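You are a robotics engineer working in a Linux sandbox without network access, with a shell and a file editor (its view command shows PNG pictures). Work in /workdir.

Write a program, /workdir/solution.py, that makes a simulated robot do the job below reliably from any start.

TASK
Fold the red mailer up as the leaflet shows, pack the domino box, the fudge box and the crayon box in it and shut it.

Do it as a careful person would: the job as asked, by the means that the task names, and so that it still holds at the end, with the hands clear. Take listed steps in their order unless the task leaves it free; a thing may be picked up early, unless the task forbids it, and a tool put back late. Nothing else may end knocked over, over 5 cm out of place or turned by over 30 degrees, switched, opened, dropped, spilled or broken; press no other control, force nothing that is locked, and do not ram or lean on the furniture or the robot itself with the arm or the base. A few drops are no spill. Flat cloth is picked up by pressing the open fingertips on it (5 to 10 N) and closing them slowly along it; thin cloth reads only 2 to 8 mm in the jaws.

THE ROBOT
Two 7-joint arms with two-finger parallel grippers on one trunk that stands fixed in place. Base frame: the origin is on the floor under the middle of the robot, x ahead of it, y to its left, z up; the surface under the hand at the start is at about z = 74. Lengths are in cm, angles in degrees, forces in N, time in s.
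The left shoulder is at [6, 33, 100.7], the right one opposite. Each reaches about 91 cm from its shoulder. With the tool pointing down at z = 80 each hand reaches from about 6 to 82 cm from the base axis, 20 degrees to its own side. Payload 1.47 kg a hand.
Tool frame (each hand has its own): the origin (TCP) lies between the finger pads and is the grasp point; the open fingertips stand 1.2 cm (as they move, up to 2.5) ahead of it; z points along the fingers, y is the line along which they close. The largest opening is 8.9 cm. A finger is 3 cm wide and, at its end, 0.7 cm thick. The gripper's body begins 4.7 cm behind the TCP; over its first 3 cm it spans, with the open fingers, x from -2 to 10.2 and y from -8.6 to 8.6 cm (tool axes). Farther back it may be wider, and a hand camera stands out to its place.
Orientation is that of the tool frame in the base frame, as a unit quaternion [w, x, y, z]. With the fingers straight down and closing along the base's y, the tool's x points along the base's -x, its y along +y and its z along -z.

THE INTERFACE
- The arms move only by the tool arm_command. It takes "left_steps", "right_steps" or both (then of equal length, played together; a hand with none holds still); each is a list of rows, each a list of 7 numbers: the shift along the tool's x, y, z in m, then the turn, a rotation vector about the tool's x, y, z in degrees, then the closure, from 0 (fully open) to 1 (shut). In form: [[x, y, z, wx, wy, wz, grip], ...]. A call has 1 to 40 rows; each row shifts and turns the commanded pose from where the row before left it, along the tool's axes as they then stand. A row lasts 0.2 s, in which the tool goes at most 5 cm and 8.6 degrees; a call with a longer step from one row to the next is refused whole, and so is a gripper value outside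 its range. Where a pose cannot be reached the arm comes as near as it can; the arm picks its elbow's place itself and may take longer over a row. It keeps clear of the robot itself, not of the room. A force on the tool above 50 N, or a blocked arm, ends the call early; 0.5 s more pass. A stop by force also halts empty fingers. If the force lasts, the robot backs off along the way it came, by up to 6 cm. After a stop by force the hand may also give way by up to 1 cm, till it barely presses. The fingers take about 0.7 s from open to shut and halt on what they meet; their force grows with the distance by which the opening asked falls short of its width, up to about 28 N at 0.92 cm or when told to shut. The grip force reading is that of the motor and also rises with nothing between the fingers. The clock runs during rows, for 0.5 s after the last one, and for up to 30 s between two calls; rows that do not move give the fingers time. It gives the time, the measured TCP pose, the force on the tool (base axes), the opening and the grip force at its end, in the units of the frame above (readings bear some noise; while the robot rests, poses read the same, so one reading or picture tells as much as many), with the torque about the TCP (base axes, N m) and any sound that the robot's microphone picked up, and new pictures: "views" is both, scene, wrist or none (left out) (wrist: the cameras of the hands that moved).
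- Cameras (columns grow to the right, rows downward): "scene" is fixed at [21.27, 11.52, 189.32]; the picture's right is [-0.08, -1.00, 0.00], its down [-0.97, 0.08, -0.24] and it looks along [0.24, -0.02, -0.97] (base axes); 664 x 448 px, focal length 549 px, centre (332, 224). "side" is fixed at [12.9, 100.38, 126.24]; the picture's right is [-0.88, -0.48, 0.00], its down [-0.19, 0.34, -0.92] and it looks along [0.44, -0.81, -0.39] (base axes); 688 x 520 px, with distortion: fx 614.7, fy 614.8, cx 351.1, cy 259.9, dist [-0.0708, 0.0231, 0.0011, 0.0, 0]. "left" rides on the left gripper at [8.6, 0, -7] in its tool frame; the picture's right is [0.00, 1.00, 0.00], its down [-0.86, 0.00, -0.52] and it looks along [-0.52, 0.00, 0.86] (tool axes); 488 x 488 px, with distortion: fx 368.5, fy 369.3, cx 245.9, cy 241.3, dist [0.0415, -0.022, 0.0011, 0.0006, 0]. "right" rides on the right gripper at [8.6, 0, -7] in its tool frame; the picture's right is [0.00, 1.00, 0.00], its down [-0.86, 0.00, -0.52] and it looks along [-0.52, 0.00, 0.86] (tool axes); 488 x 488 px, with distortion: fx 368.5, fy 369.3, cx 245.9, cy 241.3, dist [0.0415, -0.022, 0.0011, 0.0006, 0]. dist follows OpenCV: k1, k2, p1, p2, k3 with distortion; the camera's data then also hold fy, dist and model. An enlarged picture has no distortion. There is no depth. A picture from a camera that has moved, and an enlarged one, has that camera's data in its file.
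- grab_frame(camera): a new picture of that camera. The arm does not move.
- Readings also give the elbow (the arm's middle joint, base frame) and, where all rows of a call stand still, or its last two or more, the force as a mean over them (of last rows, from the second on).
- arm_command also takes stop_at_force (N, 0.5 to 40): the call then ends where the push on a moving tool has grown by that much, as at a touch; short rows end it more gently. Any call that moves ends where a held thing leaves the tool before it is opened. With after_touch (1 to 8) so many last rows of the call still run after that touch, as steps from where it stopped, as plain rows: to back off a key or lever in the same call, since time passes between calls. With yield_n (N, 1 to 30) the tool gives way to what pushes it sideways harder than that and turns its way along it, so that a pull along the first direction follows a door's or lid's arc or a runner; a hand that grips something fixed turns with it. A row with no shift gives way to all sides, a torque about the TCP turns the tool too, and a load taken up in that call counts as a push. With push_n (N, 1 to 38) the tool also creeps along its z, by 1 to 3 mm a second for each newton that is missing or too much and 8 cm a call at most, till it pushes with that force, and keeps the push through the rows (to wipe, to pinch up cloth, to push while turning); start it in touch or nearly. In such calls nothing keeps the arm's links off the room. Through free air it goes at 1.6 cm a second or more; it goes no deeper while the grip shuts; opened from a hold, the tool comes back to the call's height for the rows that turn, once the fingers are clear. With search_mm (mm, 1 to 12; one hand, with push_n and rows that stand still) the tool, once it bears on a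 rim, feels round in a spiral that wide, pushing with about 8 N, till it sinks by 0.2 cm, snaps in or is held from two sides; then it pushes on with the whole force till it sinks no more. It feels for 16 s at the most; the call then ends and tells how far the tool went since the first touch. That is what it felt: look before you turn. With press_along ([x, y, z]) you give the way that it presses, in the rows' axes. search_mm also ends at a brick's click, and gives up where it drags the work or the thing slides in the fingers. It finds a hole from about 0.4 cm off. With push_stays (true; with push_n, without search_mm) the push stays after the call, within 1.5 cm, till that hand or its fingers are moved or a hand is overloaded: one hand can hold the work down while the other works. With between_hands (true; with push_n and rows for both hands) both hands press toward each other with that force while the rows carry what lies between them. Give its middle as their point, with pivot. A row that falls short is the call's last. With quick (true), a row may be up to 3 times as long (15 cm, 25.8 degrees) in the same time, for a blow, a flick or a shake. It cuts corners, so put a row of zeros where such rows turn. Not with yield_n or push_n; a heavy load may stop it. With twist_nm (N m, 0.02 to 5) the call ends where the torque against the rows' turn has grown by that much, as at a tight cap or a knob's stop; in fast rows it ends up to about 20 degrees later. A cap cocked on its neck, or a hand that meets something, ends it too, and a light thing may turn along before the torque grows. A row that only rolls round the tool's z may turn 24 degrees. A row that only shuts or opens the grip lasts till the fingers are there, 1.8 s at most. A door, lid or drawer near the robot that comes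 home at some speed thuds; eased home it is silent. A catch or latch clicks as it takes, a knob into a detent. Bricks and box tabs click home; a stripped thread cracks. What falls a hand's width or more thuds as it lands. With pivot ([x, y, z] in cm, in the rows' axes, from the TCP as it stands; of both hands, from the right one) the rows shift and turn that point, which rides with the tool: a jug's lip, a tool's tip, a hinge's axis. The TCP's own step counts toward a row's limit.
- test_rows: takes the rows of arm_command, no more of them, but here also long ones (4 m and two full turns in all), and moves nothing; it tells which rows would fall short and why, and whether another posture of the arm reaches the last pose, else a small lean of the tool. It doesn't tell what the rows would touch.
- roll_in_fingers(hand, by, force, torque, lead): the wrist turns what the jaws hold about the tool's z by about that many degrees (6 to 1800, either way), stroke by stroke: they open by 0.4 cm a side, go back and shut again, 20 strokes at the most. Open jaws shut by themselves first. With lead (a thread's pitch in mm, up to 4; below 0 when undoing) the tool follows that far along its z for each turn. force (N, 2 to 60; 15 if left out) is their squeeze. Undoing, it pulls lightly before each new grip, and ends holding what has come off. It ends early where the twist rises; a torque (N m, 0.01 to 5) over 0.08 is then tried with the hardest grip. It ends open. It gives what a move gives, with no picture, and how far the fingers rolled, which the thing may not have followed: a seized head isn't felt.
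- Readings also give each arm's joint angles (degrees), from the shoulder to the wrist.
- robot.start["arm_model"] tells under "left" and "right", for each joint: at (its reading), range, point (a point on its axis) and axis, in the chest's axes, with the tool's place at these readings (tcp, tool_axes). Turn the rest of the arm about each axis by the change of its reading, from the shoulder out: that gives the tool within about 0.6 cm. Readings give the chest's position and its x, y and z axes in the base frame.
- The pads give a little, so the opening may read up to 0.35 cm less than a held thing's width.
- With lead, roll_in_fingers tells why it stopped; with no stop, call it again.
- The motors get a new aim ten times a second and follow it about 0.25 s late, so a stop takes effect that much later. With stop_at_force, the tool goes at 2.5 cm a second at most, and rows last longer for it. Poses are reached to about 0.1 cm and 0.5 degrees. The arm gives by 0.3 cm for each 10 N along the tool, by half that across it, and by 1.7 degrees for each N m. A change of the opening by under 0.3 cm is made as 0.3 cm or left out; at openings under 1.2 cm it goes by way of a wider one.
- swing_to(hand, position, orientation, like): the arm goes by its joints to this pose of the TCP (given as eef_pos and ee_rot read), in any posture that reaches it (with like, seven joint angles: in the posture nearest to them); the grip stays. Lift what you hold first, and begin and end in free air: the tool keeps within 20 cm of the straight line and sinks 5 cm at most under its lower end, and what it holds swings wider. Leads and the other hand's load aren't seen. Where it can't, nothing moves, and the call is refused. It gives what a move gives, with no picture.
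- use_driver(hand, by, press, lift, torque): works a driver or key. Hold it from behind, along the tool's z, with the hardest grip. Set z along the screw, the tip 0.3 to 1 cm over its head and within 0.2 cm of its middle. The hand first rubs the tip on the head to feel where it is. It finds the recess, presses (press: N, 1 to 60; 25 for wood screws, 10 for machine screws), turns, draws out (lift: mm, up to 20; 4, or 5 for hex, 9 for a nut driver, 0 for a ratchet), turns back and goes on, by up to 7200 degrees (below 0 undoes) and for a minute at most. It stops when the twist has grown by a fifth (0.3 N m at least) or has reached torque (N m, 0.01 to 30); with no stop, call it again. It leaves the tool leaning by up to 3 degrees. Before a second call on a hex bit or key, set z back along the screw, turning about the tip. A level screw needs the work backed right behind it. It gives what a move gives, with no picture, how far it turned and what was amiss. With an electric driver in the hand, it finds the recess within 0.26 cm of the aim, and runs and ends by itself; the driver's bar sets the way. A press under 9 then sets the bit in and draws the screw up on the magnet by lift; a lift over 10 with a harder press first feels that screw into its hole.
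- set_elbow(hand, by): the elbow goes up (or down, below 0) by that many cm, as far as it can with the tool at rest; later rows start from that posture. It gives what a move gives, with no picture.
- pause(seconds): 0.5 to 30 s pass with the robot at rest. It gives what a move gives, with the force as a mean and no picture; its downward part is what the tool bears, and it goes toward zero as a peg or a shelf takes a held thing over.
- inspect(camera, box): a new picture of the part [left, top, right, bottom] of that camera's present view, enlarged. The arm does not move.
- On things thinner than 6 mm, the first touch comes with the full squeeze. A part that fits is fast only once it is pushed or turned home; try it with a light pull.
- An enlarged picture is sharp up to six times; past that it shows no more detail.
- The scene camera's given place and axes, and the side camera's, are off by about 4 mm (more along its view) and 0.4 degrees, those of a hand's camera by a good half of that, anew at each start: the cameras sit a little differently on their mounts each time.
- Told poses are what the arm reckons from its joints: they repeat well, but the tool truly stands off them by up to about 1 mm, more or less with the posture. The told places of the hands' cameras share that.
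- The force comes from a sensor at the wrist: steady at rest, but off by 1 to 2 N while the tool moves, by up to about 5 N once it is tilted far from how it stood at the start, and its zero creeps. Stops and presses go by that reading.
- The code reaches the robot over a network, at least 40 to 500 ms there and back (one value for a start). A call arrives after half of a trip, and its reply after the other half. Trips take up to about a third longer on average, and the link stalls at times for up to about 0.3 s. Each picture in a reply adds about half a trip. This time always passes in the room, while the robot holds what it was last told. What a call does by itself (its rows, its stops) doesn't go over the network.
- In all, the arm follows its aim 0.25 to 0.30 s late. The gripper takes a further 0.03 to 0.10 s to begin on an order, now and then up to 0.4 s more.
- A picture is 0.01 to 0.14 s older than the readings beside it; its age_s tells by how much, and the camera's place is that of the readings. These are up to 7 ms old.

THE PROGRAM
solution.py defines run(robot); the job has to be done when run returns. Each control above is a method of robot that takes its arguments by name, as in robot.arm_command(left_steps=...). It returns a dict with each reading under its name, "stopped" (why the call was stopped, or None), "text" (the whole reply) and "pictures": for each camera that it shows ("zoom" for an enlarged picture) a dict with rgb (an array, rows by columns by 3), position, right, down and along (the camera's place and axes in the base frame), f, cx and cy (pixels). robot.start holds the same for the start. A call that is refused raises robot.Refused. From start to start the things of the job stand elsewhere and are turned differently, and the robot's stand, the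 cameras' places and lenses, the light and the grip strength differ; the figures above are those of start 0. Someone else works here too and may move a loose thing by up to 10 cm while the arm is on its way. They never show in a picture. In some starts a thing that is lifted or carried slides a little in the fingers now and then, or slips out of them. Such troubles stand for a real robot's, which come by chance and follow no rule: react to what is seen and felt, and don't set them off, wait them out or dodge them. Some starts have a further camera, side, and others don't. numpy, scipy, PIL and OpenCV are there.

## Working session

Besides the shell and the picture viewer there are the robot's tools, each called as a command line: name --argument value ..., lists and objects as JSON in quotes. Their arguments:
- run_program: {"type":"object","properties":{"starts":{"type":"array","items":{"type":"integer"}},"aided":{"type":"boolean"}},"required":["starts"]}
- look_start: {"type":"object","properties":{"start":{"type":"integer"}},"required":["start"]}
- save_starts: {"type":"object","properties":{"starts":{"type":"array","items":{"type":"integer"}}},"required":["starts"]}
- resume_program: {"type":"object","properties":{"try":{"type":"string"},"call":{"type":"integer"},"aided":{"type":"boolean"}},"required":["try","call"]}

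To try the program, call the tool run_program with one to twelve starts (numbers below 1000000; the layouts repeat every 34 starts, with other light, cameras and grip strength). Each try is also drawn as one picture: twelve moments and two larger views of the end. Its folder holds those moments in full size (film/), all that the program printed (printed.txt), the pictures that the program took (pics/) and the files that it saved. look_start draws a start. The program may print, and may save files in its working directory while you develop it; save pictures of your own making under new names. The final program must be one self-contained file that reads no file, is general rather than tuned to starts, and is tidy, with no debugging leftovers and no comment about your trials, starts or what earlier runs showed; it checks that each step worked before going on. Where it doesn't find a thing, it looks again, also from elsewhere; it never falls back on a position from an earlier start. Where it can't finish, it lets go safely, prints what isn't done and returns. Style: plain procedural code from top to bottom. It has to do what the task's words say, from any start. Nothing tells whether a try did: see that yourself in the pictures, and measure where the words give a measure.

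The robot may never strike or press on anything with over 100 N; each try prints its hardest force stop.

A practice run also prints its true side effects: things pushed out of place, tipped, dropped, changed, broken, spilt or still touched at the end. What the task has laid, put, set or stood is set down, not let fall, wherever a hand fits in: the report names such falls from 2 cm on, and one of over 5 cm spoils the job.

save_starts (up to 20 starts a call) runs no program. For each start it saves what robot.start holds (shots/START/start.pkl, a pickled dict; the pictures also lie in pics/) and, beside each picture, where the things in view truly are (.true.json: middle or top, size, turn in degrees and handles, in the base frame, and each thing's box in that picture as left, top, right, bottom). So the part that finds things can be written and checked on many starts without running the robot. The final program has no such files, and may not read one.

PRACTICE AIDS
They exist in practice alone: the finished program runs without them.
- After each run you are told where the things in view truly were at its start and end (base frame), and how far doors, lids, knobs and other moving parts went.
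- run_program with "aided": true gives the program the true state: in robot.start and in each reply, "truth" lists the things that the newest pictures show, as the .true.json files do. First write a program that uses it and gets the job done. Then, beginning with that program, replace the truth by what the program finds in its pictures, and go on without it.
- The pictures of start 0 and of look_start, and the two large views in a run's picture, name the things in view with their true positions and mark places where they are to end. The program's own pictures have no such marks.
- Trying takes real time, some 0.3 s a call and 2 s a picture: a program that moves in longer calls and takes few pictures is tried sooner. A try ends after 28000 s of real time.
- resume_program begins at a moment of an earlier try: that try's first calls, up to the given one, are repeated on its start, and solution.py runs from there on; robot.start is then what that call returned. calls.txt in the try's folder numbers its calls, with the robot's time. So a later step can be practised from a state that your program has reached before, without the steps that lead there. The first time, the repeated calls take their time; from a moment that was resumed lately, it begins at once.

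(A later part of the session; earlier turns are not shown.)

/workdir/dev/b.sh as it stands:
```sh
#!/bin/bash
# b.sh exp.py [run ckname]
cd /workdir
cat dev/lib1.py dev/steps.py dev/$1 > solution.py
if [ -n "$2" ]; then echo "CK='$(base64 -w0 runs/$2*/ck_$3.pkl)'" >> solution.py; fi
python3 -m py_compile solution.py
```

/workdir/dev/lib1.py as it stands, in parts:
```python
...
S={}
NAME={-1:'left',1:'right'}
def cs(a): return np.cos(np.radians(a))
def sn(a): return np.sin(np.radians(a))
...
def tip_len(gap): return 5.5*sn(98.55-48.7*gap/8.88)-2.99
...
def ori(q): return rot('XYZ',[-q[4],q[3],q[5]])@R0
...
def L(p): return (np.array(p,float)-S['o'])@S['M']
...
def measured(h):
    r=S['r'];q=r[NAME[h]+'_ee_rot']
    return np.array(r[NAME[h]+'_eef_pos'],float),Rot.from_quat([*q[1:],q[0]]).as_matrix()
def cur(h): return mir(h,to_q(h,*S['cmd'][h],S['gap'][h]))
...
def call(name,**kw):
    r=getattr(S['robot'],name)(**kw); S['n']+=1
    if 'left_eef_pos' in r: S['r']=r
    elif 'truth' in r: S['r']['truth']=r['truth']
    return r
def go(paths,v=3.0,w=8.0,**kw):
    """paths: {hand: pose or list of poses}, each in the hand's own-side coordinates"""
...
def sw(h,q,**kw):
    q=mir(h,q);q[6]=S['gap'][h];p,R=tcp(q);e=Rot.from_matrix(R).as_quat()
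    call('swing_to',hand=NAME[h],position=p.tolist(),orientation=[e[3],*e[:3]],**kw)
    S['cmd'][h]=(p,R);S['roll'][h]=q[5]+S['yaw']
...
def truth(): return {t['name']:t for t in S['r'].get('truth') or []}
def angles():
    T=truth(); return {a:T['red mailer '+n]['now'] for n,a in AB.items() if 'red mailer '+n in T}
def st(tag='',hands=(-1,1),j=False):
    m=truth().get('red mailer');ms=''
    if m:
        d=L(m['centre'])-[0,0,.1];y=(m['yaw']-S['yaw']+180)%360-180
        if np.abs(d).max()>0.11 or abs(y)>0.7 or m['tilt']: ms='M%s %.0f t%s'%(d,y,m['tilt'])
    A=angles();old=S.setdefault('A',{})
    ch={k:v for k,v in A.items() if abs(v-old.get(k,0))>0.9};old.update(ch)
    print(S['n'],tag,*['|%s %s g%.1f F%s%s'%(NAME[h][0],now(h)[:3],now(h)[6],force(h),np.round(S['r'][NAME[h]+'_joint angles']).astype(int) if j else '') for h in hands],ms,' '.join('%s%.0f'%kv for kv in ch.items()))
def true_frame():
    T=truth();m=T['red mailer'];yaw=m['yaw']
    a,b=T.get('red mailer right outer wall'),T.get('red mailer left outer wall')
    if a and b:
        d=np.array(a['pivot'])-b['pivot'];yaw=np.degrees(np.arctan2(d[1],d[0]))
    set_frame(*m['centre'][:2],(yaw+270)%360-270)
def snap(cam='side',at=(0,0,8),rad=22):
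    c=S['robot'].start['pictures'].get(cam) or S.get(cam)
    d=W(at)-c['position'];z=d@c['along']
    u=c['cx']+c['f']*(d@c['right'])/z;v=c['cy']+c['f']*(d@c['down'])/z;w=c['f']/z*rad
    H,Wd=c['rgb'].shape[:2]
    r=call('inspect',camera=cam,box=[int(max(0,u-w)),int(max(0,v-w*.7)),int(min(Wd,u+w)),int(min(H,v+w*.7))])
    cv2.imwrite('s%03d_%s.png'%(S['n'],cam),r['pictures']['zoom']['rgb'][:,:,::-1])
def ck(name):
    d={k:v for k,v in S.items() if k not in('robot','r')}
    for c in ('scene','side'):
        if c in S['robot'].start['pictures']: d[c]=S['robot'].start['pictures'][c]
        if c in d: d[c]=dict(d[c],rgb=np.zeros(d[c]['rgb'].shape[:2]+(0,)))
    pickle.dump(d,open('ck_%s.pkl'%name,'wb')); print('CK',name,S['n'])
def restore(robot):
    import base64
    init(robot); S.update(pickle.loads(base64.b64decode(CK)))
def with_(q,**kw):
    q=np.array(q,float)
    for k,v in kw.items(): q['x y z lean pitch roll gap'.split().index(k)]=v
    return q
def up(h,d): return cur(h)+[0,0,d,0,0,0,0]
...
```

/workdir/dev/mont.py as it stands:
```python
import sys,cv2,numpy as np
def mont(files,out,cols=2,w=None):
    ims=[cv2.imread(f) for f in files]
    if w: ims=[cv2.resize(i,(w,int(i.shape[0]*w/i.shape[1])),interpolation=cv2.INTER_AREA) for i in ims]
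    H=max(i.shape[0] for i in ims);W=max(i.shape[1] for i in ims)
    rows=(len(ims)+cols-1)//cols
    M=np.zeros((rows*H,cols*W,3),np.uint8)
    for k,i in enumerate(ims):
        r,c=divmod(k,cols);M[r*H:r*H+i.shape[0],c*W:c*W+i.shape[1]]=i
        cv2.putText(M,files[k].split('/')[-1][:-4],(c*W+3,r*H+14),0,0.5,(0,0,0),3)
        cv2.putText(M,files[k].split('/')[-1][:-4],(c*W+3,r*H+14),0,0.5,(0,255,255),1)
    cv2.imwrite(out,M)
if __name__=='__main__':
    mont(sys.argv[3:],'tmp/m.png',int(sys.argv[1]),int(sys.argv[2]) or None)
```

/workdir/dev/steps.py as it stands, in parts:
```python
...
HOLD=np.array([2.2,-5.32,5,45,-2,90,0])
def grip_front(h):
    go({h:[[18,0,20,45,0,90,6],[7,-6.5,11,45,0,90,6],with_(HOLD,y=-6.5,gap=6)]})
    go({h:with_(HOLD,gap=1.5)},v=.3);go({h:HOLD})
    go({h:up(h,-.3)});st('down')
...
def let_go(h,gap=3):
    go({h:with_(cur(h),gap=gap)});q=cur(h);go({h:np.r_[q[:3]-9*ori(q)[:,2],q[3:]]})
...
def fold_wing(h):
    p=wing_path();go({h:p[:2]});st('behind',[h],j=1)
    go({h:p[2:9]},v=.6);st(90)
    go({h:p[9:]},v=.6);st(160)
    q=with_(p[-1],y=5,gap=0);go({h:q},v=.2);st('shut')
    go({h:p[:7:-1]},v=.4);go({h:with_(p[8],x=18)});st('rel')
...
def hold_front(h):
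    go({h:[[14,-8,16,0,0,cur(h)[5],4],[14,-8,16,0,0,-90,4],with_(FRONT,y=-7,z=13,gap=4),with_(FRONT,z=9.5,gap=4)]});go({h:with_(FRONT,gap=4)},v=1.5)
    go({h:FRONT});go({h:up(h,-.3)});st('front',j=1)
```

```bash
cd /workdir && cat > dev/e4.py <<'E'
def bend_lid(h):
    def Q(l,t,r=3.4,gap=0): return [3,5.15-9.95*sn(l)-r*sn(l+t),7.47+9.95*cs(l)+r*cs(l+t),25,-l-t,90,gap]
    go({h:[[16,5,28,25,0,90,5],Q(0,0,10,5)]});go({h:Q(0,0,gap=5)},v=1.5);go({h:Q(0,0)});st('tuck',j=1)
    go({h:[Q(-85*u,105*u) for u in np.linspace(0,1,18)]},v=1);st('back');snap()
    go({h:[Q(-85*u,105*u) for u in np.linspace(1,.6,8)]},v=1);st('ret')
    go({h:Q(-51,63,gap=4)});go({h:Q(-51,63,12,4)});st('rel')
def run(robot):
    restore(robot)
    go({-1:[[20,-2,14,0,-14,180,4.5],[22,0,14,45,0,90,4.5]]})
    let_go(1);st('free');true_frame();go({1:[20,-2,14,0,-14,180,4.5]});grip_front(1);true_frame()
    fold_wing(-1);snap();let_go(1);go({1:[22,0,14,45,0,90,4.5]});true_frame()
    hold_front(-1);true_frame();fold_wing(1);ck('m');bend_lid(1);snap();ck('n')
E
dev/b.sh e4.py 036 k
```

```text
(no output)
```

resume_program --try "036_start30" --call 120 --aided true

```text
start 30: the program ran to its end; ended at 352 s after 37 calls; force stops 0; side effects: mailer front is still touched; picture: runs/037_start30/film.png
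truly, at the start (base frame, cm): red mailer middle [50.0, 9.2, 74.1], turned -76.0 degrees; domino box middle [45.7, -30.0, 74.8], turned 128.0 degrees; red mailer inside top [50.4, 9.3, 74.3], turned -76.0 degrees; fudge box middle [57.9, 43.7, 74.8], turned -127.0 degrees; crayon box middle [69.4, -9.2, 74.8], turned 143.0 degrees; red mailer left wall top middle [46.1, 24.7, 74.1], turned to 0.0 degrees (shut 90.0, open 0.0); red mailer left inner wall middle [45.2, 28.5, 74.1], turned to 0.0 degrees (shut 90.0, open 0.0); red mailer left outer wall middle [47.1, 20.9, 74.1], turned to -0.0 degrees (shut 90.0, open 0.0); red mailer left back ear middle [55.9, 21.3, 74.1], turned to 0.0 degrees (shut 90.0, open 0.0); red mailer left front ear middle [39.1, 17.1, 74.1], turned to -0.0 degrees (shut 90.0, open 0.0); red mailer right inner wall middle [54.9, -10.0, 74.1], turned to 0.0 degrees (shut 90.0, open 0.0); red mailer right wall top middle [53.9, -6.3, 74.1], turned to 0.0 degrees (shut 90.0, open 0.0); red mailer right front ear middle [44.2, -2.8, 74.1], turned to -0.0 degrees (shut 90.0, open 0.0); red mailer right outer wall middle [53.0, -2.4, 74.1], turned to -0.0 degrees (shut 90.0, open 0.0); red mailer left lid wing middle [64.4, 23.1, 74.1], turned to 0.0 degrees (shut 90.0, open 0.0); red mailer back wall middle [58.6, 11.4, 74.1], turned to -0.0 degrees (shut 90.0, open 0.0)
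truly, at the end (base frame, cm): red mailer middle [45.7, 5.7, 74.2], turned -91.0 degrees; domino box middle [45.7, -30.0, 74.8], turned 128.0 degrees; red mailer inside top [46.1, 5.7, 74.3], turned -91.0 degrees; fudge box middle [57.9, 43.7, 74.8], turned -127.0 degrees; crayon box middle [75.5, 0.0, 74.8], turned 131.0 degrees; red mailer front wall middle [40.5, 5.8, 77.8], turned to 90.0 degrees (shut 90.0, open 0.0); red mailer left front ear middle [43.0, 13.7, 77.7], turned to 89.5 degrees (shut 90.0, open 0.0); red mailer left wall top middle [45.9, 13.7, 81.4], turned to 93.6 degrees (shut 90.0, open 0.0); red mailer left inner wall middle [45.9, 13.3, 77.8], turned to 85.9 degrees (shut 90.0, open 0.0); red mailer left outer wall middle [45.9, 14.0, 77.8], turned to 89.6 degrees (shut 90.0, open 0.0); red mailer left back ear middle [48.8, 13.6, 77.7], turned to 89.5 degrees (shut 90.0, open 0.0); red mailer back wall middle [50.9, 5.5, 77.8], turned to 89.2 degrees (shut 90.0, open 0.0); red mailer tuck flap middle [57.0, 5.4, 92.1], turned to 52.1 degrees (shut 90.0, open 0.0); red mailer right front ear middle [42.6, -2.3, 77.7], turned to 89.5 degrees (shut 90.0, open 0.0); red mailer right inner wall middle [45.5, -2.0, 77.9], turned to 88.6 degrees (shut 90.0, open 0.0); red mailer right wall top middle [45.5, -2.4, 81.4], turned to 90.8 degrees (shut 90.0, open 0.0)
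truly, parts that move: red mailer left wall top turns from 90 (shut) to 0 (open) degrees: 0 at the start, 0 to 98.9 on the way, 93.6 at the end; red mailer left inner wall turns from 90 (shut) to 0 (open) degrees: 0 at the start, -0.1 to 100 on the way, 85.9 at the end; red mailer left outer wall turns from 90 (shut) to 0 (open) degrees: -0 at the start, -0 to 90.4 on the way, 89.6 at the end; red mailer left back ear turns from 90 (shut) to 0 (open) degrees: 0 at the start, 0 to 90.6 on the way, 89.5 at the end; red mailer left front ear turns from 90 (shut) to 0 (open) degrees: -0 at the start, -0 to 90.6 on the way, 89.5 at the end; red mailer right inner wall turns from 90 (shut) to 0 (open) degrees: 0 at the start, 0 to 110.1 on the way, 88.6 at the end; red mailer right wall top turns from 90 (shut) to 0 (open) degrees: 0 at the start, 0 to 95.9 on the way, 90.8 at the end; red mailer right front ear turns from 90 (shut) to 0 (open) degrees: -0 at the start, -0 to 90 on the way, 89.5 at the end
123 free |l [22.  0. 14.] g4.5 F[ 0.5 -1.2 -0.2] |r [ 8.4 -2.  12. ] g3.0 F[ 0.3 -0.1  0. ] M[ 0.   0.1 -0. ] -1 t0 B89 rT92
128 down |l [22.  -0.5 14. ] g4.5 F[ 0.5 -1.  -0.4] |r [ 2.3 -5.1  5.3] g0.3 F[ 2.2 -1.8  6.3] M[0.1 0.3 0.2] 0 t2 
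129 behind |l [12.3 10.5 11.2] g5.1 F[ 0.9 -1.5 -0.2][-70  70  74 117  -2  45 -98] M[0.  0.  0.2] 0 t2 
130 90 |l [ 7.8  3.  11.1] g5.1 F[ 2.7 -0.6 -0.5] |r [ 2.2 -5.4  5.2] g0.3 F[ 2.8 -2.3  6.7] M[0.  0.  0.4] 0 t4 lW93
131 160 |l [ 3.4  4.7 11.1] g2.4 F[ 2.  -2.2 -0.2] |r [ 2.2 -5.3  5.3] g0.3 F[ 1.7 -0.5  5.7] M[-0.   0.1  0.1] -1 t1 F89 L-2 lW158
132 shut |l [ 3.4  5.  11.1] g0.9 F[ 3.3 -1.7  0.2] |r [ 2.2 -5.3  5.3] g0.3 F[ 2.1 -0.7  6.2] M[-0.   0.1  0.1] -1 t1 lW172
134 rel |l [17.9  3.1 11.1] g4.9 F[ 1.1 -1.5 -0.2] |r [ 2.2 -5.3  5.3] g0.3 F[ 1.7 -0.8  5.9] M[-0.   0.1  0.2] -1 t1 lW90
142 front |l [ 2.8 -5.2  3.9] g0.3 F[ 1.  -1.4  4.7][-111   -9  147  138    9   34  117] |r [22.5  0.2 13.5] g4.6 F[ 0.4 -0.4 -0.4][  -1   -1    0  140   59   59 -130]  F90
143 behind |r [12.8 10.7 11.2] g4.9 F[ 0.9  0.2 -0.2][  -1   28    6  116   79   66 -141]  
144 90 |l [ 2.9 -5.1  3.9] g0.3 F[ 0.8 -1.7  4.9] |r [ 8.2  3.2 11.3] g4.9 F[ 2.5  0.8 -0.5] M[0.  0.  0.2] 0 t1 F91 rW87
145 160 |l [ 2.9 -5.1  3.9] g0.3 F[ 0.5 -0.7  4.5] |r [ 3.8  5.  11.4] g2.5 F[ 2.2 -0.8 -0.2]  F90 L-3 rW155
146 shut |l [ 2.9 -5.1  3.9] g0.3 F[ 0.7 -0.2  4.5] |r [ 3.7  5.1 11.5] g0.8 F[ 1.  -1.4  0.8]  L0 rW172
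148 rel |l [ 2.9 -5.1  3.9] g0.3 F[ 0.5 -1.5  6.8] |r [18.3  3.2 10.9] g5.0 F[ 0.8  0.  -0.5]  
CK m 148
151 tuck |l [ 2.9 -5.2  3.9] g0.3 F[ 0.3 -0.9  4.9][-111   -9  147  138    9   34  117] |r [ 3.7  5.1 21.1] g0.3 F[-0.4  0.2 -0.2][ 12   8  19 113  28  48 -76]  T1 rW90
152 back |l [ 3.  -5.1  3.9] g0.3 F[ 0.8 -0.5  4. ] |r [ 3.6 14.2 12.1] g0.3 F[ 3.4 -0.6  2.5]  B87 L-80 T103
154 ret |l [ 3.  -5.1  3.9] g0.3 F[ 1.3 -0.4  4.1] |r [ 3.6 12.1 17.4] g0.3 F[ 1.2 -1.  -0.2]  B89 L-50 T62
156 rel |l [ 3.  -5.2  3.9] g0.3 F[ 0.7 -0.5  4.3] |r [ 3.9 10.4 25.7] g4.0 F[ 0.6 -0.3 -0.5]  T52
CK n 157
```

```bash
cd /workdir && python3 dev/mont.py 3 460 runs/037_start30/s1*_side.png; cp dev/e4.py dev/e5_wings.py
```

```text
(no output)
```

View /workdir/tmp/m.png

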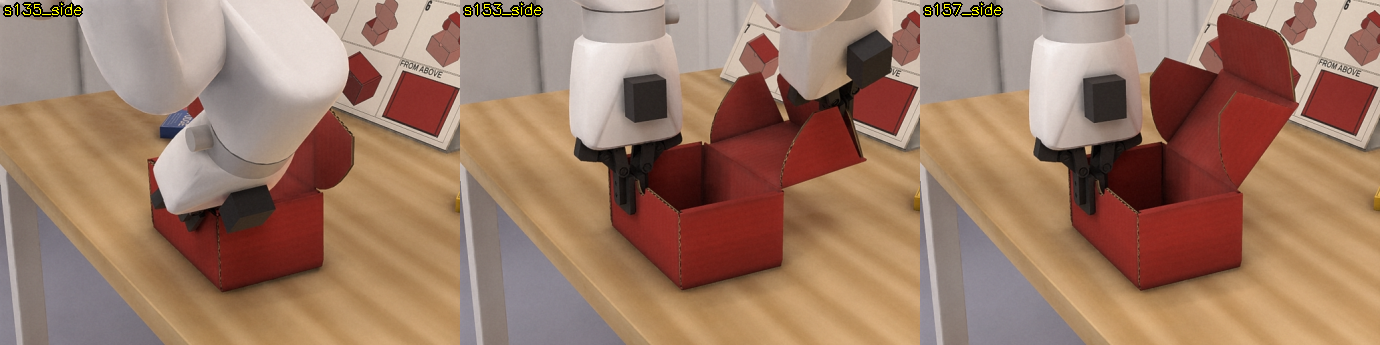

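```bash
cd /workdir
sed -n '/^def bend_lid/,/^def run/p' dev/e4.py | head -n -1 >> dev/steps.py
cat > dev/e4.py <<'E'
def pack(h,name,b,w,k):
    p=L([b[0],b[1],74]);a=(h*(b[2]-S['yaw'])+90)%180-90
    q=np.array([h*p[0],p[1],.5,0,0,90+a,w+2.5])
    go({h:[with_(cur(h),x=22,z=26,lean=0,pitch=0),with_(q,z=26),with_(q,z=4)]});go({h:q},v=1);go({h:with_(q,gap=w-1)});st('grip',[h],j=1)
    D=np.array([0,-.1,10,0,0,90,w-1])
    go({h:[with_(cur(h),z=10),with_(D,x=20,y=-6),with_(D,y=-6),D]},v=2);st('over')
    go({h:with_(D,z=5+k*.8)},v=1);st('in')
    go({h:with_(D,z=.6+1.6*k)},v=.2,stop_at_force=5);st('down');snap(rad=14)
    go({h:with_(cur(h),gap=w+.4)});st('open');go({h:with_(cur(h),z=12)},v=1.5)
    go({h:[with_(D,y=-6,z=12,gap=w),with_(D,x=22,y=-6,z=14,gap=w)]});snap('scene');t=truth().get(name);print(t and (L(t['centre']),t['yaw'],t['tilt']))
def run(robot):
    restore(robot)
    let_go(-1);go({-1:[[20,-6,16,0,0,-90,4],[22,0,16,0,0,90,4]]});go({1:[22,5,28,0,0,90,4]});snap('scene');true_frame();st('free')
    pack(1,'domino box',(45.7,-30,128),5.2,0)
    pack(-1,'fudge box',(57.9,43.7,-127),4.4,1)
    pack(1,'crayon box',(75.5,0,131),5,2);ck('o')
E
dev/b.sh e4.py 037 n
```

```text
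(no output)
```

resume_program --try "037_start30" --call 157 --aided true

```text
start 30: the program crashed; ended at 369 s after 8 calls; force stops 1, the hardest at 50 N; side effects: gift dominoes is still touched; picture: runs/038_start30/film.png
truly, at the start (base frame, cm): red mailer middle [50.0, 9.2, 74.1], turned -76.0 degrees; domino box middle [45.7, -30.0, 74.8], turned 128.0 degrees; red mailer inside top [50.4, 9.3, 74.3], turned -76.0 degrees; fudge box middle [57.9, 43.7, 74.8], turned -127.0 degrees; crayon box middle [69.4, -9.2, 74.8], turned 143.0 degrees; red mailer left wall top middle [46.1, 24.7, 74.1], turned to 0.0 degrees (shut 90.0, open 0.0); red mailer left inner wall middle [45.2, 28.5, 74.1], turned to 0.0 degrees (shut 90.0, open 0.0); red mailer left outer wall middle [47.1, 20.9, 74.1], turned to -0.0 degrees (shut 90.0, open 0.0); red mailer left back ear middle [55.9, 21.3, 74.1], turned to 0.0 degrees (shut 90.0, open 0.0); red mailer left front ear middle [39.1, 17.1, 74.1], turned to -0.0 degrees (shut 90.0, open 0.0); red mailer right inner wall middle [54.9, -10.0, 74.1], turned to 0.0 degrees (shut 90.0, open 0.0); red mailer right wall top middle [53.9, -6.3, 74.1], turned to 0.0 degrees (shut 90.0, open 0.0); red mailer right front ear middle [44.2, -2.8, 74.1], turned to -0.0 degrees (shut 90.0, open 0.0); red mailer right outer wall middle [53.0, -2.4, 74.1], turned to -0.0 degrees (shut 90.0, open 0.0); red mailer left lid wing middle [64.4, 23.1, 74.1], turned to 0.0 degrees (shut 90.0, open 0.0); red mailer back wall middle [58.6, 11.4, 74.1], turned to -0.0 degrees (shut 90.0, open 0.0)
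truly, at the end (base frame, cm): red mailer middle [45.6, 5.7, 74.1], turned -91.0 degrees; domino box middle [45.7, -30.0, 74.8], turned 128.0 degrees; red mailer inside top [46.0, 5.7, 74.3], turned -91.0 degrees; fudge box middle [57.9, 43.7, 74.8], turned -127.0 degrees; crayon box middle [75.5, 0.0, 74.8], turned 131.0 degrees; red mailer left lid wing middle [52.4, 12.7, 86.9], turned to 90.0 degrees (shut 90.0, open 0.0); red mailer left wall top middle [45.8, 13.7, 81.4], turned to 93.6 degrees (shut 90.0, open 0.0); red mailer left outer wall middle [45.9, 14.0, 77.8], turned to 89.6 degrees (shut 90.0, open 0.0); red mailer left inner wall middle [45.8, 13.3, 77.8], turned to 85.9 degrees (shut 90.0, open 0.0); red mailer left front ear middle [43.0, 13.8, 77.7], turned to 89.5 degrees (shut 90.0, open 0.0); red mailer lid middle [54.2, 5.5, 85.2], turned to -41.4 degrees (shut 90.0, open 0.0); red mailer tuck flap middle [57.0, 5.4, 92.1], turned to 52.1 degrees (shut 90.0, open 0.0); red mailer front wall middle [40.5, 5.8, 77.8], turned to 90.0 degrees (shut 90.0, open 0.0); red mailer back wall middle [50.8, 5.6, 77.8], turned to 89.2 degrees (shut 90.0, open 0.0); red mailer right outer wall middle [45.4, -2.7, 77.8], turned to 89.6 degrees (shut 90.0, open 0.0); red mailer right inner wall middle [45.4, -2.0, 77.9], turned to 88.6 degrees (shut 90.0, open 0.0)
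truly, parts that move: red mailer left wall top turns from 90 (shut) to 0 (open) degrees: 0 at the start, 0 to 94.4 on the way, 93.6 at the end; red mailer left inner wall turns from 90 (shut) to 0 (open) degrees: 0 at the start, 0 to 85.9 on the way, 85.9 at the end; red mailer left outer wall turns from 90 (shut) to 0 (open) degrees: -0 at the start, -0 to 89.7 on the way, 89.6 at the end; red mailer left back ear turns from 90 (shut) to 0 (open) degrees: 0 at the start, 0 to 89.5 on the way, 89.5 at the end; red mailer left front ear turns from 90 (shut) to 0 (open) degrees: -0 at the start, -0 to 89.5 on the way, 89.5 at the end; red mailer right inner wall turns from 90 (shut) to 0 (open) degrees: 0 at the start, 0 to 88.6 on the way, 88.6 at the end; red mailer right wall top turns from 90 (shut) to 0 (open) degrees: 0 at the start, 0 to 92.7 on the way, 90.8 at the end; red mailer right front ear turns from 90 (shut) to 0 (open) degrees: -0 at the start, -0 to 89.5 on the way, 89.5 at the end
162 free |l [21.8  0.  15.9] g3.9 F[-0.  -0.5 -0.2] |r [23.2  5.  27.5] g4.0 F[-0.2 -0.  -0.1]  L-41
   >> 165 ['stopped in row 1 (right hand): the force on the tool passed its limit at 50 N (the readings are from after the stop); the commanded pose is now the measured one']
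165 STOP |l [21.8  0.  15.9] g3.9 F[ 0.1 -0.7 -0.1] |r [35.8  0.8  0.2] g5.2 F[-0.2 -0.6  0.7]  
Traceback (most recent call last):
  File "solution.py", line 264, in run
    pack(1,'domino box',(45.7,-30,128),5.2,0)
    ~~~~^^^^^^^^^^^^^^^^^^^^^^^^^^^^^^^^^^^^^
  File "solution.py", line 254, in pack
    go({h:[with_(cur(h),x=22,z=26,lean=0,pitch=0),with_(q,z=26),with_(q,z=4)]});go({h:q},v=1);go({h:with_(q,gap=w-1)});st('grip',[h],j=1)
                                                                                              ~~^^^^^^^^^^^^^^^^^^^^^^
  File "solution.py", line 63, in go
    st('STOP');raise RuntimeError('stopped')
               ^^^^^^^^^^^^^^^^^^^^^^^^^^^^^
RuntimeError: stopped
```

```bash
cd /workdir && python3 dev/mont.py 3 400 $(ls runs/038_start30/s*_s*.png | tail -6)
```

```text
(no output)
```

View /workdir/tmp/m.png

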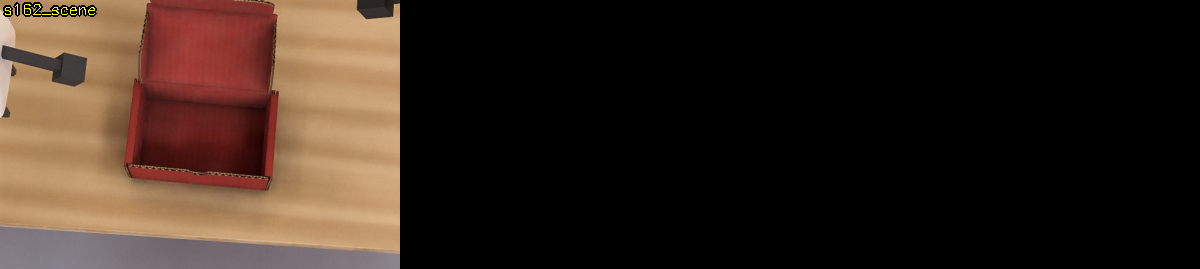

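```bash
cd /workdir && cat >> dev/lib1.py <<'E'
def jaws(q,gap):
    q=np.array(q,float);return np.r_[q[:3]+ori(q)[:,2]*(tip_len(gap)-tip_len(q[6])),q[3:6],gap]
E
cat > dev/e4.py <<'E'
def pack(h,name,b,w,k):
    p=L([b[0],b[1],74]);a=(h*(b[2]-S['yaw'])+90)%180-90
    q=np.array([h*p[0],p[1],.6,0,0,90+a,w]);o=jaws(q,w+2.5)
    go({h:[with_(cur(h),x=22,z=26,lean=0,pitch=0),with_(o,z=26),with_(o,z=4)]});go({h:o},v=1);go({h:jaws(q,w-1)});st('grip',[h],j=1)
    D=np.array([0,-.1,10,0,0,90,w-1])
    go({h:[with_(cur(h),z=10),with_(D,x=20,y=-6),with_(D,y=-6),D]},v=2);st('over')
    go({h:with_(D,z=5+k*.8)},v=1);st('in')
    go({h:with_(D,z=.6+1.6*k)},v=.2,stop_at_force=5);st('down');snap(rad=14)
    go({h:jaws(cur(h),w+.4)});st('open');go({h:with_(cur(h),z=12)},v=1.5)
    go({h:[with_(D,y=-6,z=12,gap=w),with_(D,x=22,y=-6,z=14,gap=w)]});snap('scene');t=truth().get(name);print(t and (L(t['centre']),t['yaw'],t['tilt']))
def run(robot):
    restore(robot)
    let_go(-1);go({-1:[[20,-6,16,0,0,-90,4],[22,0,16,0,0,90,4]]});go({1:[22,5,28,0,0,90,4]});snap('scene');true_frame();st('free')
    pack(1,'domino box',(45.7,-30,128),5.2,0)
    pack(-1,'fudge box',(57.9,43.7,-127),4.4,1)
    pack(1,'crayon box',(75.5,0,131),5,2);ck('o')
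E
dev/b.sh e4.py 037 n
```

```text
(no output)
```

resume_program --try "037_start30" --call 157 --aided true

```text
start 30: the program ran to its end; ended at 429 s after 38 calls; force stops 0; side effects: none; picture: runs/039_start30/film.png
truly, at the start (base frame, cm): red mailer middle [50.0, 9.2, 74.1], turned -76.0 degrees; domino box middle [45.7, -30.0, 74.8], turned 128.0 degrees; red mailer inside top [50.4, 9.3, 74.3], turned -76.0 degrees; fudge box middle [57.9, 43.7, 74.8], turned -127.0 degrees; crayon box middle [69.4, -9.2, 74.8], turned 143.0 degrees; red mailer left wall top middle [46.1, 24.7, 74.1], turned to 0.0 degrees (shut 90.0, open 0.0); red mailer left inner wall middle [45.2, 28.5, 74.1], turned to 0.0 degrees (shut 90.0, open 0.0); red mailer left outer wall middle [47.1, 20.9, 74.1], turned to -0.0 degrees (shut 90.0, open 0.0); red mailer left back ear middle [55.9, 21.3, 74.1], turned to 0.0 degrees (shut 90.0, open 0.0); red mailer left front ear middle [39.1, 17.1, 74.1], turned to -0.0 degrees (shut 90.0, open 0.0); red mailer right inner wall middle [54.9, -10.0, 74.1], turned to 0.0 degrees (shut 90.0, open 0.0); red mailer right wall top middle [53.9, -6.3, 74.1], turned to 0.0 degrees (shut 90.0, open 0.0); red mailer right front ear middle [44.2, -2.8, 74.1], turned to -0.0 degrees (shut 90.0, open 0.0); red mailer right outer wall middle [53.0, -2.4, 74.1], turned to -0.0 degrees (shut 90.0, open 0.0); red mailer left lid wing middle [64.4, 23.1, 74.1], turned to 0.0 degrees (shut 90.0, open 0.0); red mailer back wall middle [58.6, 11.4, 74.1], turned to -0.0 degrees (shut 90.0, open 0.0)
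truly, at the end (base frame, cm): red mailer middle [45.9, 5.5, 74.1], turned -91.0 degrees; domino box middle [45.9, 5.9, 75.1], turned 88.0 degrees; red mailer inside top [46.3, 5.5, 74.3], turned -91.0 degrees; fudge box middle [45.4, 5.7, 76.7], turned -91.0 degrees; crayon box middle [75.5, 0.0, 74.8], turned 131.0 degrees; red mailer left wall top middle [46.0, 13.6, 81.4], turned to 93.4 degrees (shut 90.0, open 0.0); red mailer left front ear middle [43.1, 13.6, 77.7], turned to 89.5 degrees (shut 90.0, open 0.0); red mailer left outer wall middle [46.0, 13.9, 77.8], turned to 89.6 degrees (shut 90.0, open 0.0); red mailer left lid wing middle [52.6, 12.7, 86.9], turned to 89.9 degrees (shut 90.0, open 0.0); red mailer left inner wall middle [46.0, 13.2, 77.8], turned to 86.0 degrees (shut 90.0, open 0.0); red mailer left back ear middle [48.9, 13.5, 77.7], turned to 89.5 degrees (shut 90.0, open 0.0); red mailer front wall middle [40.7, 5.6, 77.8], turned to 89.2 degrees (shut 90.0, open 0.0); red mailer lid middle [54.6, 5.4, 85.1], turned to -41.5 degrees (shut 90.0, open 0.0); red mailer back wall middle [51.1, 5.5, 77.8], turned to 88.9 degrees (shut 90.0, open 0.0); red mailer tuck flap middle [57.4, 5.4, 92.0], turned to 51.7 degrees (shut 90.0, open 0.0); red mailer right wall top middle [45.8, -2.5, 81.4], turned to 90.7 degrees (shut 90.0, open 0.0)
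truly, parts that move: red mailer left wall top turns from 90 (shut) to 0 (open) degrees: 0 at the start, 0 to 93.6 on the way, 93.4 at the end; red mailer left inner wall turns from 90 (shut) to 0 (open) degrees: 0 at the start, 0 to 86 on the way, 86 at the end; red mailer left outer wall turns from 90 (shut) to 0 (open) degrees: -0 at the start, -0 to 89.6 on the way, 89.6 at the end; red mailer left back ear turns from 90 (shut) to 0 (open) degrees: 0 at the start, 0 to 89.5 on the way, 89.5 at the end; red mailer left front ear turns from 90 (shut) to 0 (open) degrees: -0 at the start, -0 to 89.5 on the way, 89.5 at the end; red mailer right inner wall turns from 90 (shut) to 0 (open) degrees: 0 at the start, 0 to 88.8 on the way, 88.8 at the end; red mailer right wall top turns from 90 (shut) to 0 (open) degrees: 0 at the start, 0 to 90.8 on the way, 90.7 at the end; red mailer right front ear turns from 90 (shut) to 0 (open) degrees: -0 at the start, -0 to 89.5 on the way, 89.4 at the end
162 free |l [21.8  0.  15.9] g3.9 F[-0.1 -0.5 -0.1] |r [23.2  5.  27.6] g4.0 F[-0.5 -0.1  0.1]  L-41
165 grip |r [35.8  1.   0.2] g5.2 F[ 1.9 -3.7 14.2][   4   11    0  144    4   25 -127]  
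166 over |l [21.8  0.  15.9] g3.9 F[-0.1 -0.5 -0.1] |r [ 0.3  0.1 10.5] g5.2 F[-0.4 -0.2 -0.9]  
167 in |l [21.8  0.  15.9] g3.9 F[-0.1 -0.6 -0.2] |r [0.1 0.1 5.5] g5.2 F[-0.2 -0.2 -0.4]  
   >> 168 ["stopped in row 19 (right hand): the force on the tool changed by as much as was asked; the commanded pose now lies on the row's line, as far along as the tool got"]
168 down |l [21.9  0.  15.9] g3.9 F[ 0.1 -0.6 -0.3] |r [-0.   0.1  2.2] g5.2 F[-0.3 -0.2 -0.3] M[0.1 0.1 0.2] 0 t1 
170 open |l [21.9  0.  15.9] g3.9 F[-0.1 -0.6 -0.1] |r [-0.   0.1  2.3] g5.6 F[ 0.1 -0.4  0.7] M[ 0.2  0.3 -0. ] 0 t0 B88 rI89 lT93 lI86
(array([-0.2,  0.3,  1.1]), 88.0, 0)
176 grip |l [38.  11.5  0.4] g4.4 F[ 0.1 -0.7 -0.2][-74  71  78 109 -75  73 -96] M[ 0.2  0.3 -0. ] 0 t0 
177 over |l [-0.1 -0.2 10.1] g4.4 F[-0.3 -0.9 -1.1] |r [22. -6. 14.] g5.2 F[-0.3 -0.1 -0.3] M[ 0.2  0.3 -0. ] 0 t0 
178 in |l [-0.2 -0.2  5.9] g4.4 F[-0.2 -0.3 -1. ] |r [22. -6. 14.] g5.2 F[-0.2 -0.1 -0.2] M[ 0.2  0.3 -0. ] 0 t0 
179 down |l [-0.2 -0.2  2.3] g4.4 F[-0.1 -0.5 -0.7] |r [22. -6. 14.] g5.2 F[-0.3 -0.2 -0.2] M[ 0.2  0.3 -0. ] 0 t0 
181 open |l [-0.2 -0.2  2.4] g4.8 F[-0.1 -0.6 -0.2] |r [22. -6. 14.] g5.2 F[-0.2 -0.2 -0.2] M[ 0.2  0.3 -0. ] 0 t0 
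(array([ 0. , -0.2,  2.7]), -91.0, 0)
187 grip |r [ 9.4 21.  22.5] g4.0 F[-0.2 -0.2 -0.2][ 19  48  15  44 -11  89 -91] M[ 0.2  0.3 -0. ] 0 t0 
188 over |l [21.9 -6.1 13.9] g4.4 F[-0.1 -0.8 -0.3] |r [ 9.4 20.9 26.3] g4.0 F[-0.4  0.4 -0.3] M[ 0.2  0.3 -0. ] 0 t0 
189 in |l [21.9 -6.1 13.9] g4.4 F[ 0.1 -0.7 -0.1] |r [ 9.5 20.9 22.7] g4.0 F[-0.2 -0.  -0.5] M[ 0.2  0.3 -0. ] 0 t0 
190 down |l [21.9 -6.1 13.9] g4.4 F[-0.1 -0.5 -0.2] |r [ 9.5 20.9 20. ] g4.0 F[-0.2 -0.   0.1] M[ 0.2  0.3 -0. ] 0 t0 
192 open |l [21.9 -6.1 13.9] g4.4 F[-0.1 -0.7 -0.2] |r [ 9.5 20.9 20.2] g5.4 F[-0.3 -0.   0.1] M[ 0.2  0.3 -0. ] 0 t0 
(array([ 5.2, 30. ,  0.8]), 131.0, 0)
CK o 195
```

```bash
cd /workdir && python3 dev/mont.py 3 400 $(ls runs/039_start30/s*_s*.png | tail -6)
```

```text
(no output)
```

View /workdir/tmp/m.png

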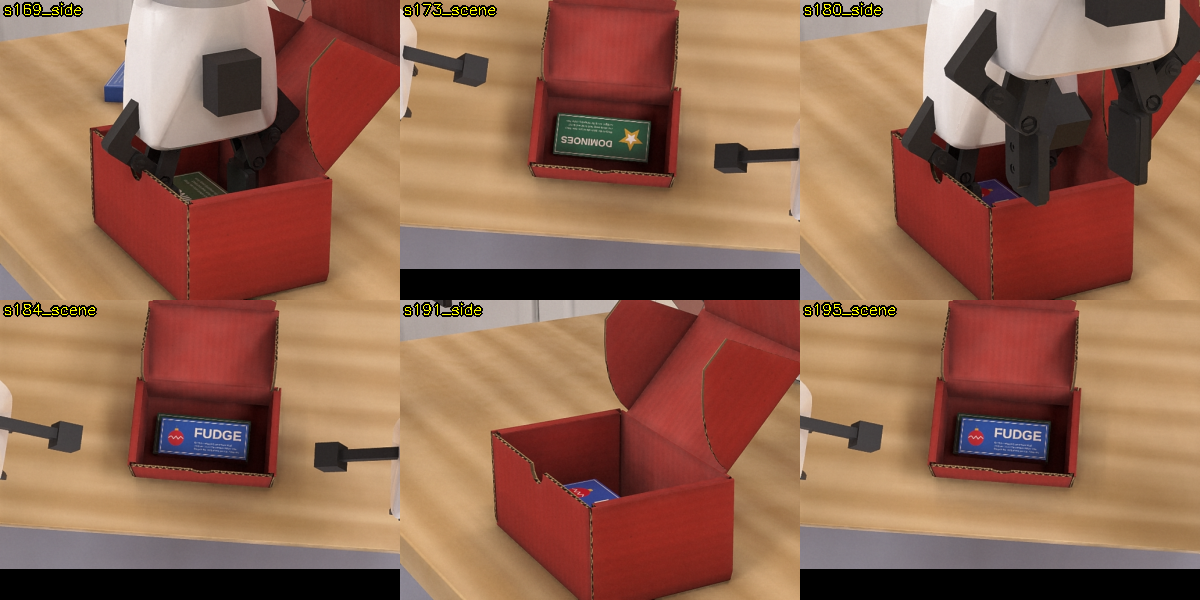

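```bash
cd /workdir
cp dev/e4.py dev/e6_pack.py
cat >> dev/steps.py <<'E'
def sync(h): sw(h,cur(h),like=S['r'][NAME[h]+'_joint angles'])
def ridge_pose(l,t):
    ridge=np.array([5.15-9.95*sn(l),7.47+9.95*cs(l)]);a=l+t
    A=ridge+4*np.array([-sn(a),cs(a)])+.15*np.array([cs(a),sn(a)])+[.6*np.clip((105-a)/30,0,1),0]
    B=ridge+4.7*np.array([sn(l),-cs(l)])+.15*np.array([cs(l),sn(l)]) if l>=40 else A+[5,0]
    d=B-A
    return [0,*(A+B)/2,0,-np.degrees(np.arctan2(d[1],d[0])),90,np.hypot(*d)]
def on_lid(l,r=7,g=6,p=-15):
    return [0,5.15-r*sn(l)+.15*cs(l)-g/2*cs(p),7.47+r*cs(l)+.15*sn(l)+g/2*sn(p),0,p,90,g]
def shut(h):
    B=lambda z:[7.9,-1,z,70,0,0,0]
    go({-h:[[20,-3,14,70,0,0,0],B(10)]});go({-h:B(7.4)},v=.2);st('brace',j=1)
    K=np.array([(-50,52),(-20,60),(0,72),(25,95),(40,116),(50,116),(60,116)])
    go({h:[[16,14,28,0,0,90,5],with_(ridge_pose(*K[0]),z=26),ridge_pose(*K[0])]});st('behind',j=1)
    for a,b in zip(K,K[1:]):
        go({h:[ridge_pose(*k) for k in np.linspace(a,b,5)[1:]]},v=.6);snap();st(b)
    for l in(66,75,85,90,92):
        go({h:on_lid(l,6)},v=.3);st(l)
    go({h:up(h,6)},v=.5);go({-h:up(-h,5)});snap();st('end')
E
cat > dev/e4.py <<'E'
def run(robot):
    restore(robot);true_frame()
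    S['cmd'][1]=measured(1);print(cur(1));sw(1,[22,10,28,0,0,90,4],like=S['r']['right_joint angles']);sw(-1,[22,-3,16,0,0,90,4],like=[21,-14,-9,123,-2,70,-77])
    shut(1)
    call('pause',seconds=30);snap();print(angles());ck('p')
    r=go({1:[[22,10,28,0,0,90,4],[5,36,26,0,0,90,4]]});print(r['text'],r.keys())
E
dev/b.sh e4.py 039 o
```

```text
(no output)
```

resume_program --try "039_start30" --call 195 --aided true

```text
start 30: the program ran to its end; ended at 507 s after 28 calls; force stops 0; side effects: none; picture: runs/040_start30/film.png
truly, at the start (base frame, cm): red mailer middle [50.0, 9.2, 74.1], turned -76.0 degrees; domino box middle [45.7, -30.0, 74.8], turned 128.0 degrees; red mailer inside top [50.4, 9.3, 74.3], turned -76.0 degrees; fudge box middle [57.9, 43.7, 74.8], turned -127.0 degrees; crayon box middle [69.4, -9.2, 74.8], turned 143.0 degrees; red mailer left wall top middle [46.1, 24.7, 74.1], turned to 0.0 degrees (shut 90.0, open 0.0); red mailer left inner wall middle [45.2, 28.5, 74.1], turned to 0.0 degrees (shut 90.0, open 0.0); red mailer left outer wall middle [47.1, 20.9, 74.1], turned to -0.0 degrees (shut 90.0, open 0.0); red mailer left back ear middle [55.9, 21.3, 74.1], turned to 0.0 degrees (shut 90.0, open 0.0); red mailer left front ear middle [39.1, 17.1, 74.1], turned to -0.0 degrees (shut 90.0, open 0.0); red mailer right inner wall middle [54.9, -10.0, 74.1], turned to 0.0 degrees (shut 90.0, open 0.0); red mailer right wall top middle [53.9, -6.3, 74.1], turned to 0.0 degrees (shut 90.0, open 0.0); red mailer right front ear middle [44.2, -2.8, 74.1], turned to -0.0 degrees (shut 90.0, open 0.0); red mailer right outer wall middle [53.0, -2.4, 74.1], turned to -0.0 degrees (shut 90.0, open 0.0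); red mailer left lid wing middle [64.4, 23.1, 74.1], turned to 0.0 degrees (shut 90.0, open 0.0); red mailer back wall middle [58.6, 11.4, 74.1], turned to -0.0 degrees (shut 90.0, open 0.0)
truly, at the end (base frame, cm): red mailer middle [46.0, 5.5, 74.1], turned -91.0 degrees; domino box middle [45.9, 5.9, 75.1], turned 88.0 degrees; red mailer inside top [46.4, 5.5, 74.3], turned -91.0 degrees; fudge box middle [45.4, 5.7, 76.7], turned -91.0 degrees; crayon box middle [75.5, 0.0, 74.8], turned 131.0 degrees; red mailer left wall top middle [46.1, 13.6, 81.4], turned to 93.4 degrees (shut 90.0, open 0.0); red mailer left lid wing middle [52.6, 12.6, 86.9], turned to 89.9 degrees (shut 90.0, open 0.0); red mailer left outer wall middle [46.1, 13.9, 77.8], turned to 89.6 degrees (shut 90.0, open 0.0); red mailer left inner wall middle [46.1, 13.2, 77.8], turned to 86.0 degrees (shut 90.0, open 0.0); red mailer left front ear middle [43.2, 13.6, 77.7], turned to 89.5 degrees (shut 90.0, open 0.0); red mailer left back ear middle [49.0, 13.5, 77.7], turned to 89.5 degrees (shut 90.0, open 0.0); red mailer lid middle [54.6, 5.4, 85.2], turned to -41.5 degrees (shut 90.0, open 0.0); red mailer front wall middle [40.8, 5.6, 77.8], turned to 89.4 degrees (shut 90.0, open 0.0); red mailer back wall middle [51.2, 5.5, 77.8], turned to 89.3 degrees (shut 90.0, open 0.0); red mailer tuck flap middle [57.3, 5.4, 92.1], turned to 51.7 degrees (shut 90.0, open 0.0); red mailer right lid wing middle [52.4, -1.8, 86.9], turned to 89.9 degrees (shut 90.0, open 0.0)
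truly, parts that move: red mailer left wall top turns from 90 (shut) to 0 (open) degrees: 0 at the start, 0 to 93.6 on the way, 93.4 at the end; red mailer left inner wall turns from 90 (shut) to 0 (open) degrees: 0 at the start, 0 to 86 on the way, 86 at the end; red mailer left outer wall turns from 90 (shut) to 0 (open) degrees: -0 at the start, -0 to 90.3 on the way, 89.6 at the end; red mailer left back ear turns from 90 (shut) to 0 (open) degrees: 0 at the start, 0 to 89.9 on the way, 89.5 at the end; red mailer left front ear turns from 90 (shut) to 0 (open) degrees: -0 at the start, -0 to 89.9 on the way, 89.5 at the end; red mailer right inner wall turns from 90 (shut) to 0 (open) degrees: 0 at the start, 0 to 88.8 on the way, 88.8 at the end; red mailer right wall top turns from 90 (shut) to 0 (open) degrees: 0 at the start, 0 to 90.8 on the way, 90.6 at the end; red mailer right front ear turns from 90 (shut) to 0 (open) degrees: -0 at the start, -0 to 89.5 on the way, 89.4 at the end
0.2]  
206 [25 95] |l [ 7.8 -1.   8. ] g0.0 F[ 1.9 -4.8 12.9] |r [ 0.9 -0.2 22.8] g5.0 F[-0.5  0.2 -0.7]  
208 [ 40 116] |l [ 7.8 -1.   8. ] g0.0 F[ 1.8 -4.5 12.7] |r [ 0.9 -0.7 19.8] g5.0 F[-0.4  0.1 -0.3]  
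210 [ 50 116] |l [ 7.8 -1.   8. ] g0.0 F[ 1.7 -4.2 12.4] |r [ 0.9 -1.3 18.7] g5.0 F[-0.1 -0.1  0.1]  
212 [ 60 116] |l [ 7.8 -1.   8. ] g0.0 F[ 1.7 -4.3 12.7] |r [ 0.9 -1.7 17.7] g5.0 F[0.5 0.2 0.8]  
213 66 |l [ 7.8 -1.   8. ] g0.0 F[ 1.7 -4.  12.4] |r [ 0.9 -3.3 17.6] g5.9 F[0.6 0.  0.4]  rT91
214 75 |l [ 7.8 -0.9  8. ] g0.0 F[ 1.8 -3.9 12.2] |r [ 0.9 -3.6 16.6] g5.9 F[0.2 0.1 0.5]  
215 85 |l [ 7.8 -0.9  8. ] g0.0 F[ 1.8 -3.8 12.2] |r [ 0.9 -3.9 15.7] g5.9 F[ 0.4 -0.1  0.4]  
216 90 |l [ 7.8 -0.9  8. ] g0.0 F[ 1.8 -3.9 12.2] |r [ 0.9 -4.  15.1] g5.9 F[ 0.1 -0.3  0.2]  
217 92 |l [ 7.8 -0.9  8. ] g0.0 F[ 1.8 -3.7 12.2] |r [ 0.9 -4.  14.9] g5.9 F[0.  0.  0.6]  
220 end |l [ 7.9 -1.  12.4] g0.0 F[ 1.3 -1.7 -0.2] |r [ 0.9 -3.9 20.8] g5.9 F[0.1 0.  0.5]  
{'F': 89.4, 'B': 89.3, 'L': -41.5, 'T': 51.7, 'lfe': 89.5, 'lbe': 89.5, 'lO': 89.6, 'lT': 93.4, 'lI': 86.0, 'rW': 89.9, 'lW': 89.9}
CK p 222
t: 506.5
left_eef_pos: [45.04, 15.71, 87.24]
left_ee_rot: [0.573, 0.82, -0.007, -0.004]
left_wrist_force: [-1.5, 1.2, -0.2]
left_moment: [-0.09, -0.08, 0.21]
left_finger_gap: 0.0
left_grasp_force: 20.9
left_joint angles: [11.6, 14.6, -18.2, 136.5, 76.4, 79.8, -60.7]
left_elbow: [18.29, 32.21, 127.81]
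right_eef_pos: [64.04, -12.1, 111.83]
right_ee_rot: [0.0, 0.713, 0.701, 0.001]
right_wrist_force: [0.3, 0.4, -1.1]
right_moment: [-0.04, 0.03, 0.02]
right_finger_gap: 4.05
right_grasp_force: 0.0
right_joint angles: [20.6, 49.1, -4.7, 17.9, 3.9, 113.0, -69.9]
right_elbow: [30.1, -24.4, 115.9]
right hand out of reach, approached as far as the arm can: row 15 (row 15: the arm is stretched; short by 1.1 cm and 0.0 degrees)
right joints allow a turn about the tool's z of: [250.0, -110.0]
chest position: [0.01, 0.01, 100.7]
chest axes: [[1.0, 0.0, -0.0001], [0.0, 1.0, 0.0], [0.0001, 0.0, 1.0]] dict_keys(['stopped', 'text', 't', 'left_eef_pos', 'left_ee_rot', 'left_wrist_force', 'left_moment', 'left_finger_gap', 'left_grasp_force', 'left_joint angles', 'left_elbow', 'right_eef_pos', 'right_ee_rot', 'right_wrist_force', 'right_moment', 'right_finger_gap', 'right_grasp_force', 'right_joint angles', 'right_elbow', 'right hand out of reach, approached as far as the arm can', "right joints allow a turn about the tool's z of", 'chest position', 'chest axes', 'truth', 'pictures'])
```

```bash
cd /workdir && head -12 runs/040_start30/printed.txt | cut -c1-200; python3 dev/mont.py 4 340 $(ls runs/040_start30/s*_s*.png | tail -8)
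```

```text
[ 29.9  26.   28.6   0.5  -0.1 121.4   5. ]
199 brace |l [ 7.8 -1.   8. ] g0.0 F[ 1.3 -5.5 13.9][ 11  24 -17 134  79  81 -67] |r [22. 10. 28.] g5.0 F[-0.5 -0.1 -0.1][ 17   8   1  94   0  77 -71]  
200 behind |l [ 7.9 -1.   8. ] g0.0 F[ 1.9 -5.1 13. ][ 11  23 -18 134  79  81 -67] |r [ 0.9 15.7 26.1] g5.0 F[-0.1 -0.1 -0.1][ 33  56   4  22  -3 102 -55]  
202 [-20  60] |l [ 7.8 -1.   8. ] g0.0 F[ 1.8 -4.8 12.7] |r [ 0.9  9.  28.2] g5.0 F[ 0.1 -0.2 -0.5]  
204 [ 0 72] |l [ 7.8 -1.   8. ] g0.0 F[ 1.7 -4.6 12.7] |r [ 0.9  4.4 27. ] g5.0 F[-0.1 -0.1  0.2]  
206 [25 95] |l [ 7.8 -1.   8. ] g0.0 F[ 1.9 -4.8 12.9] |r [ 0.9 -0.2 22.8] g5.0 F[-0.5  0.2 -0.7]  
208 [ 40 116] |l [ 7.8 -1.   8. ] g0.0 F[ 1.8 -4.5 12.7] |r [ 0.9 -0.7 19.8] g5.0 F[-0.4  0.1 -0.3]  
210 [ 50 116] |l [ 7.8 -1.   8. ] g0.0 F[ 1.7 -4.2 12.4] |r [ 0.9 -1.3 18.7] g5.0 F[-0.1 -0.1  0.1]  
212 [ 60 116] |l [ 7.8 -1.   8. ] g0.0 F[ 1.7 -4.3 12.7] |r [ 0.9 -1.7 17.7] g5.0 F[0.5 0.2 0.8]  
213 66 |l [ 7.8 -1.   8. ] g0.0 F[ 1.7 -4.  12.4] |r [ 0.9 -3.3 17.6] g5.9 F[0.6 0.  0.4]  rT91
214 75 |l [ 7.8 -0.9  8. ] g0.0 F[ 1.8 -3.9 12.2] |r [ 0.9 -3.6 16.6] g5.9 F[0.2 0.1 0.5]  
215 85 |l [ 7.8 -0.9  8. ] g0.0 F[ 1.8 -3.8 12.2] |r [ 0.9 -3.9 15.7] g5.9 F[ 0.4 -0.1  0.4]  
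```

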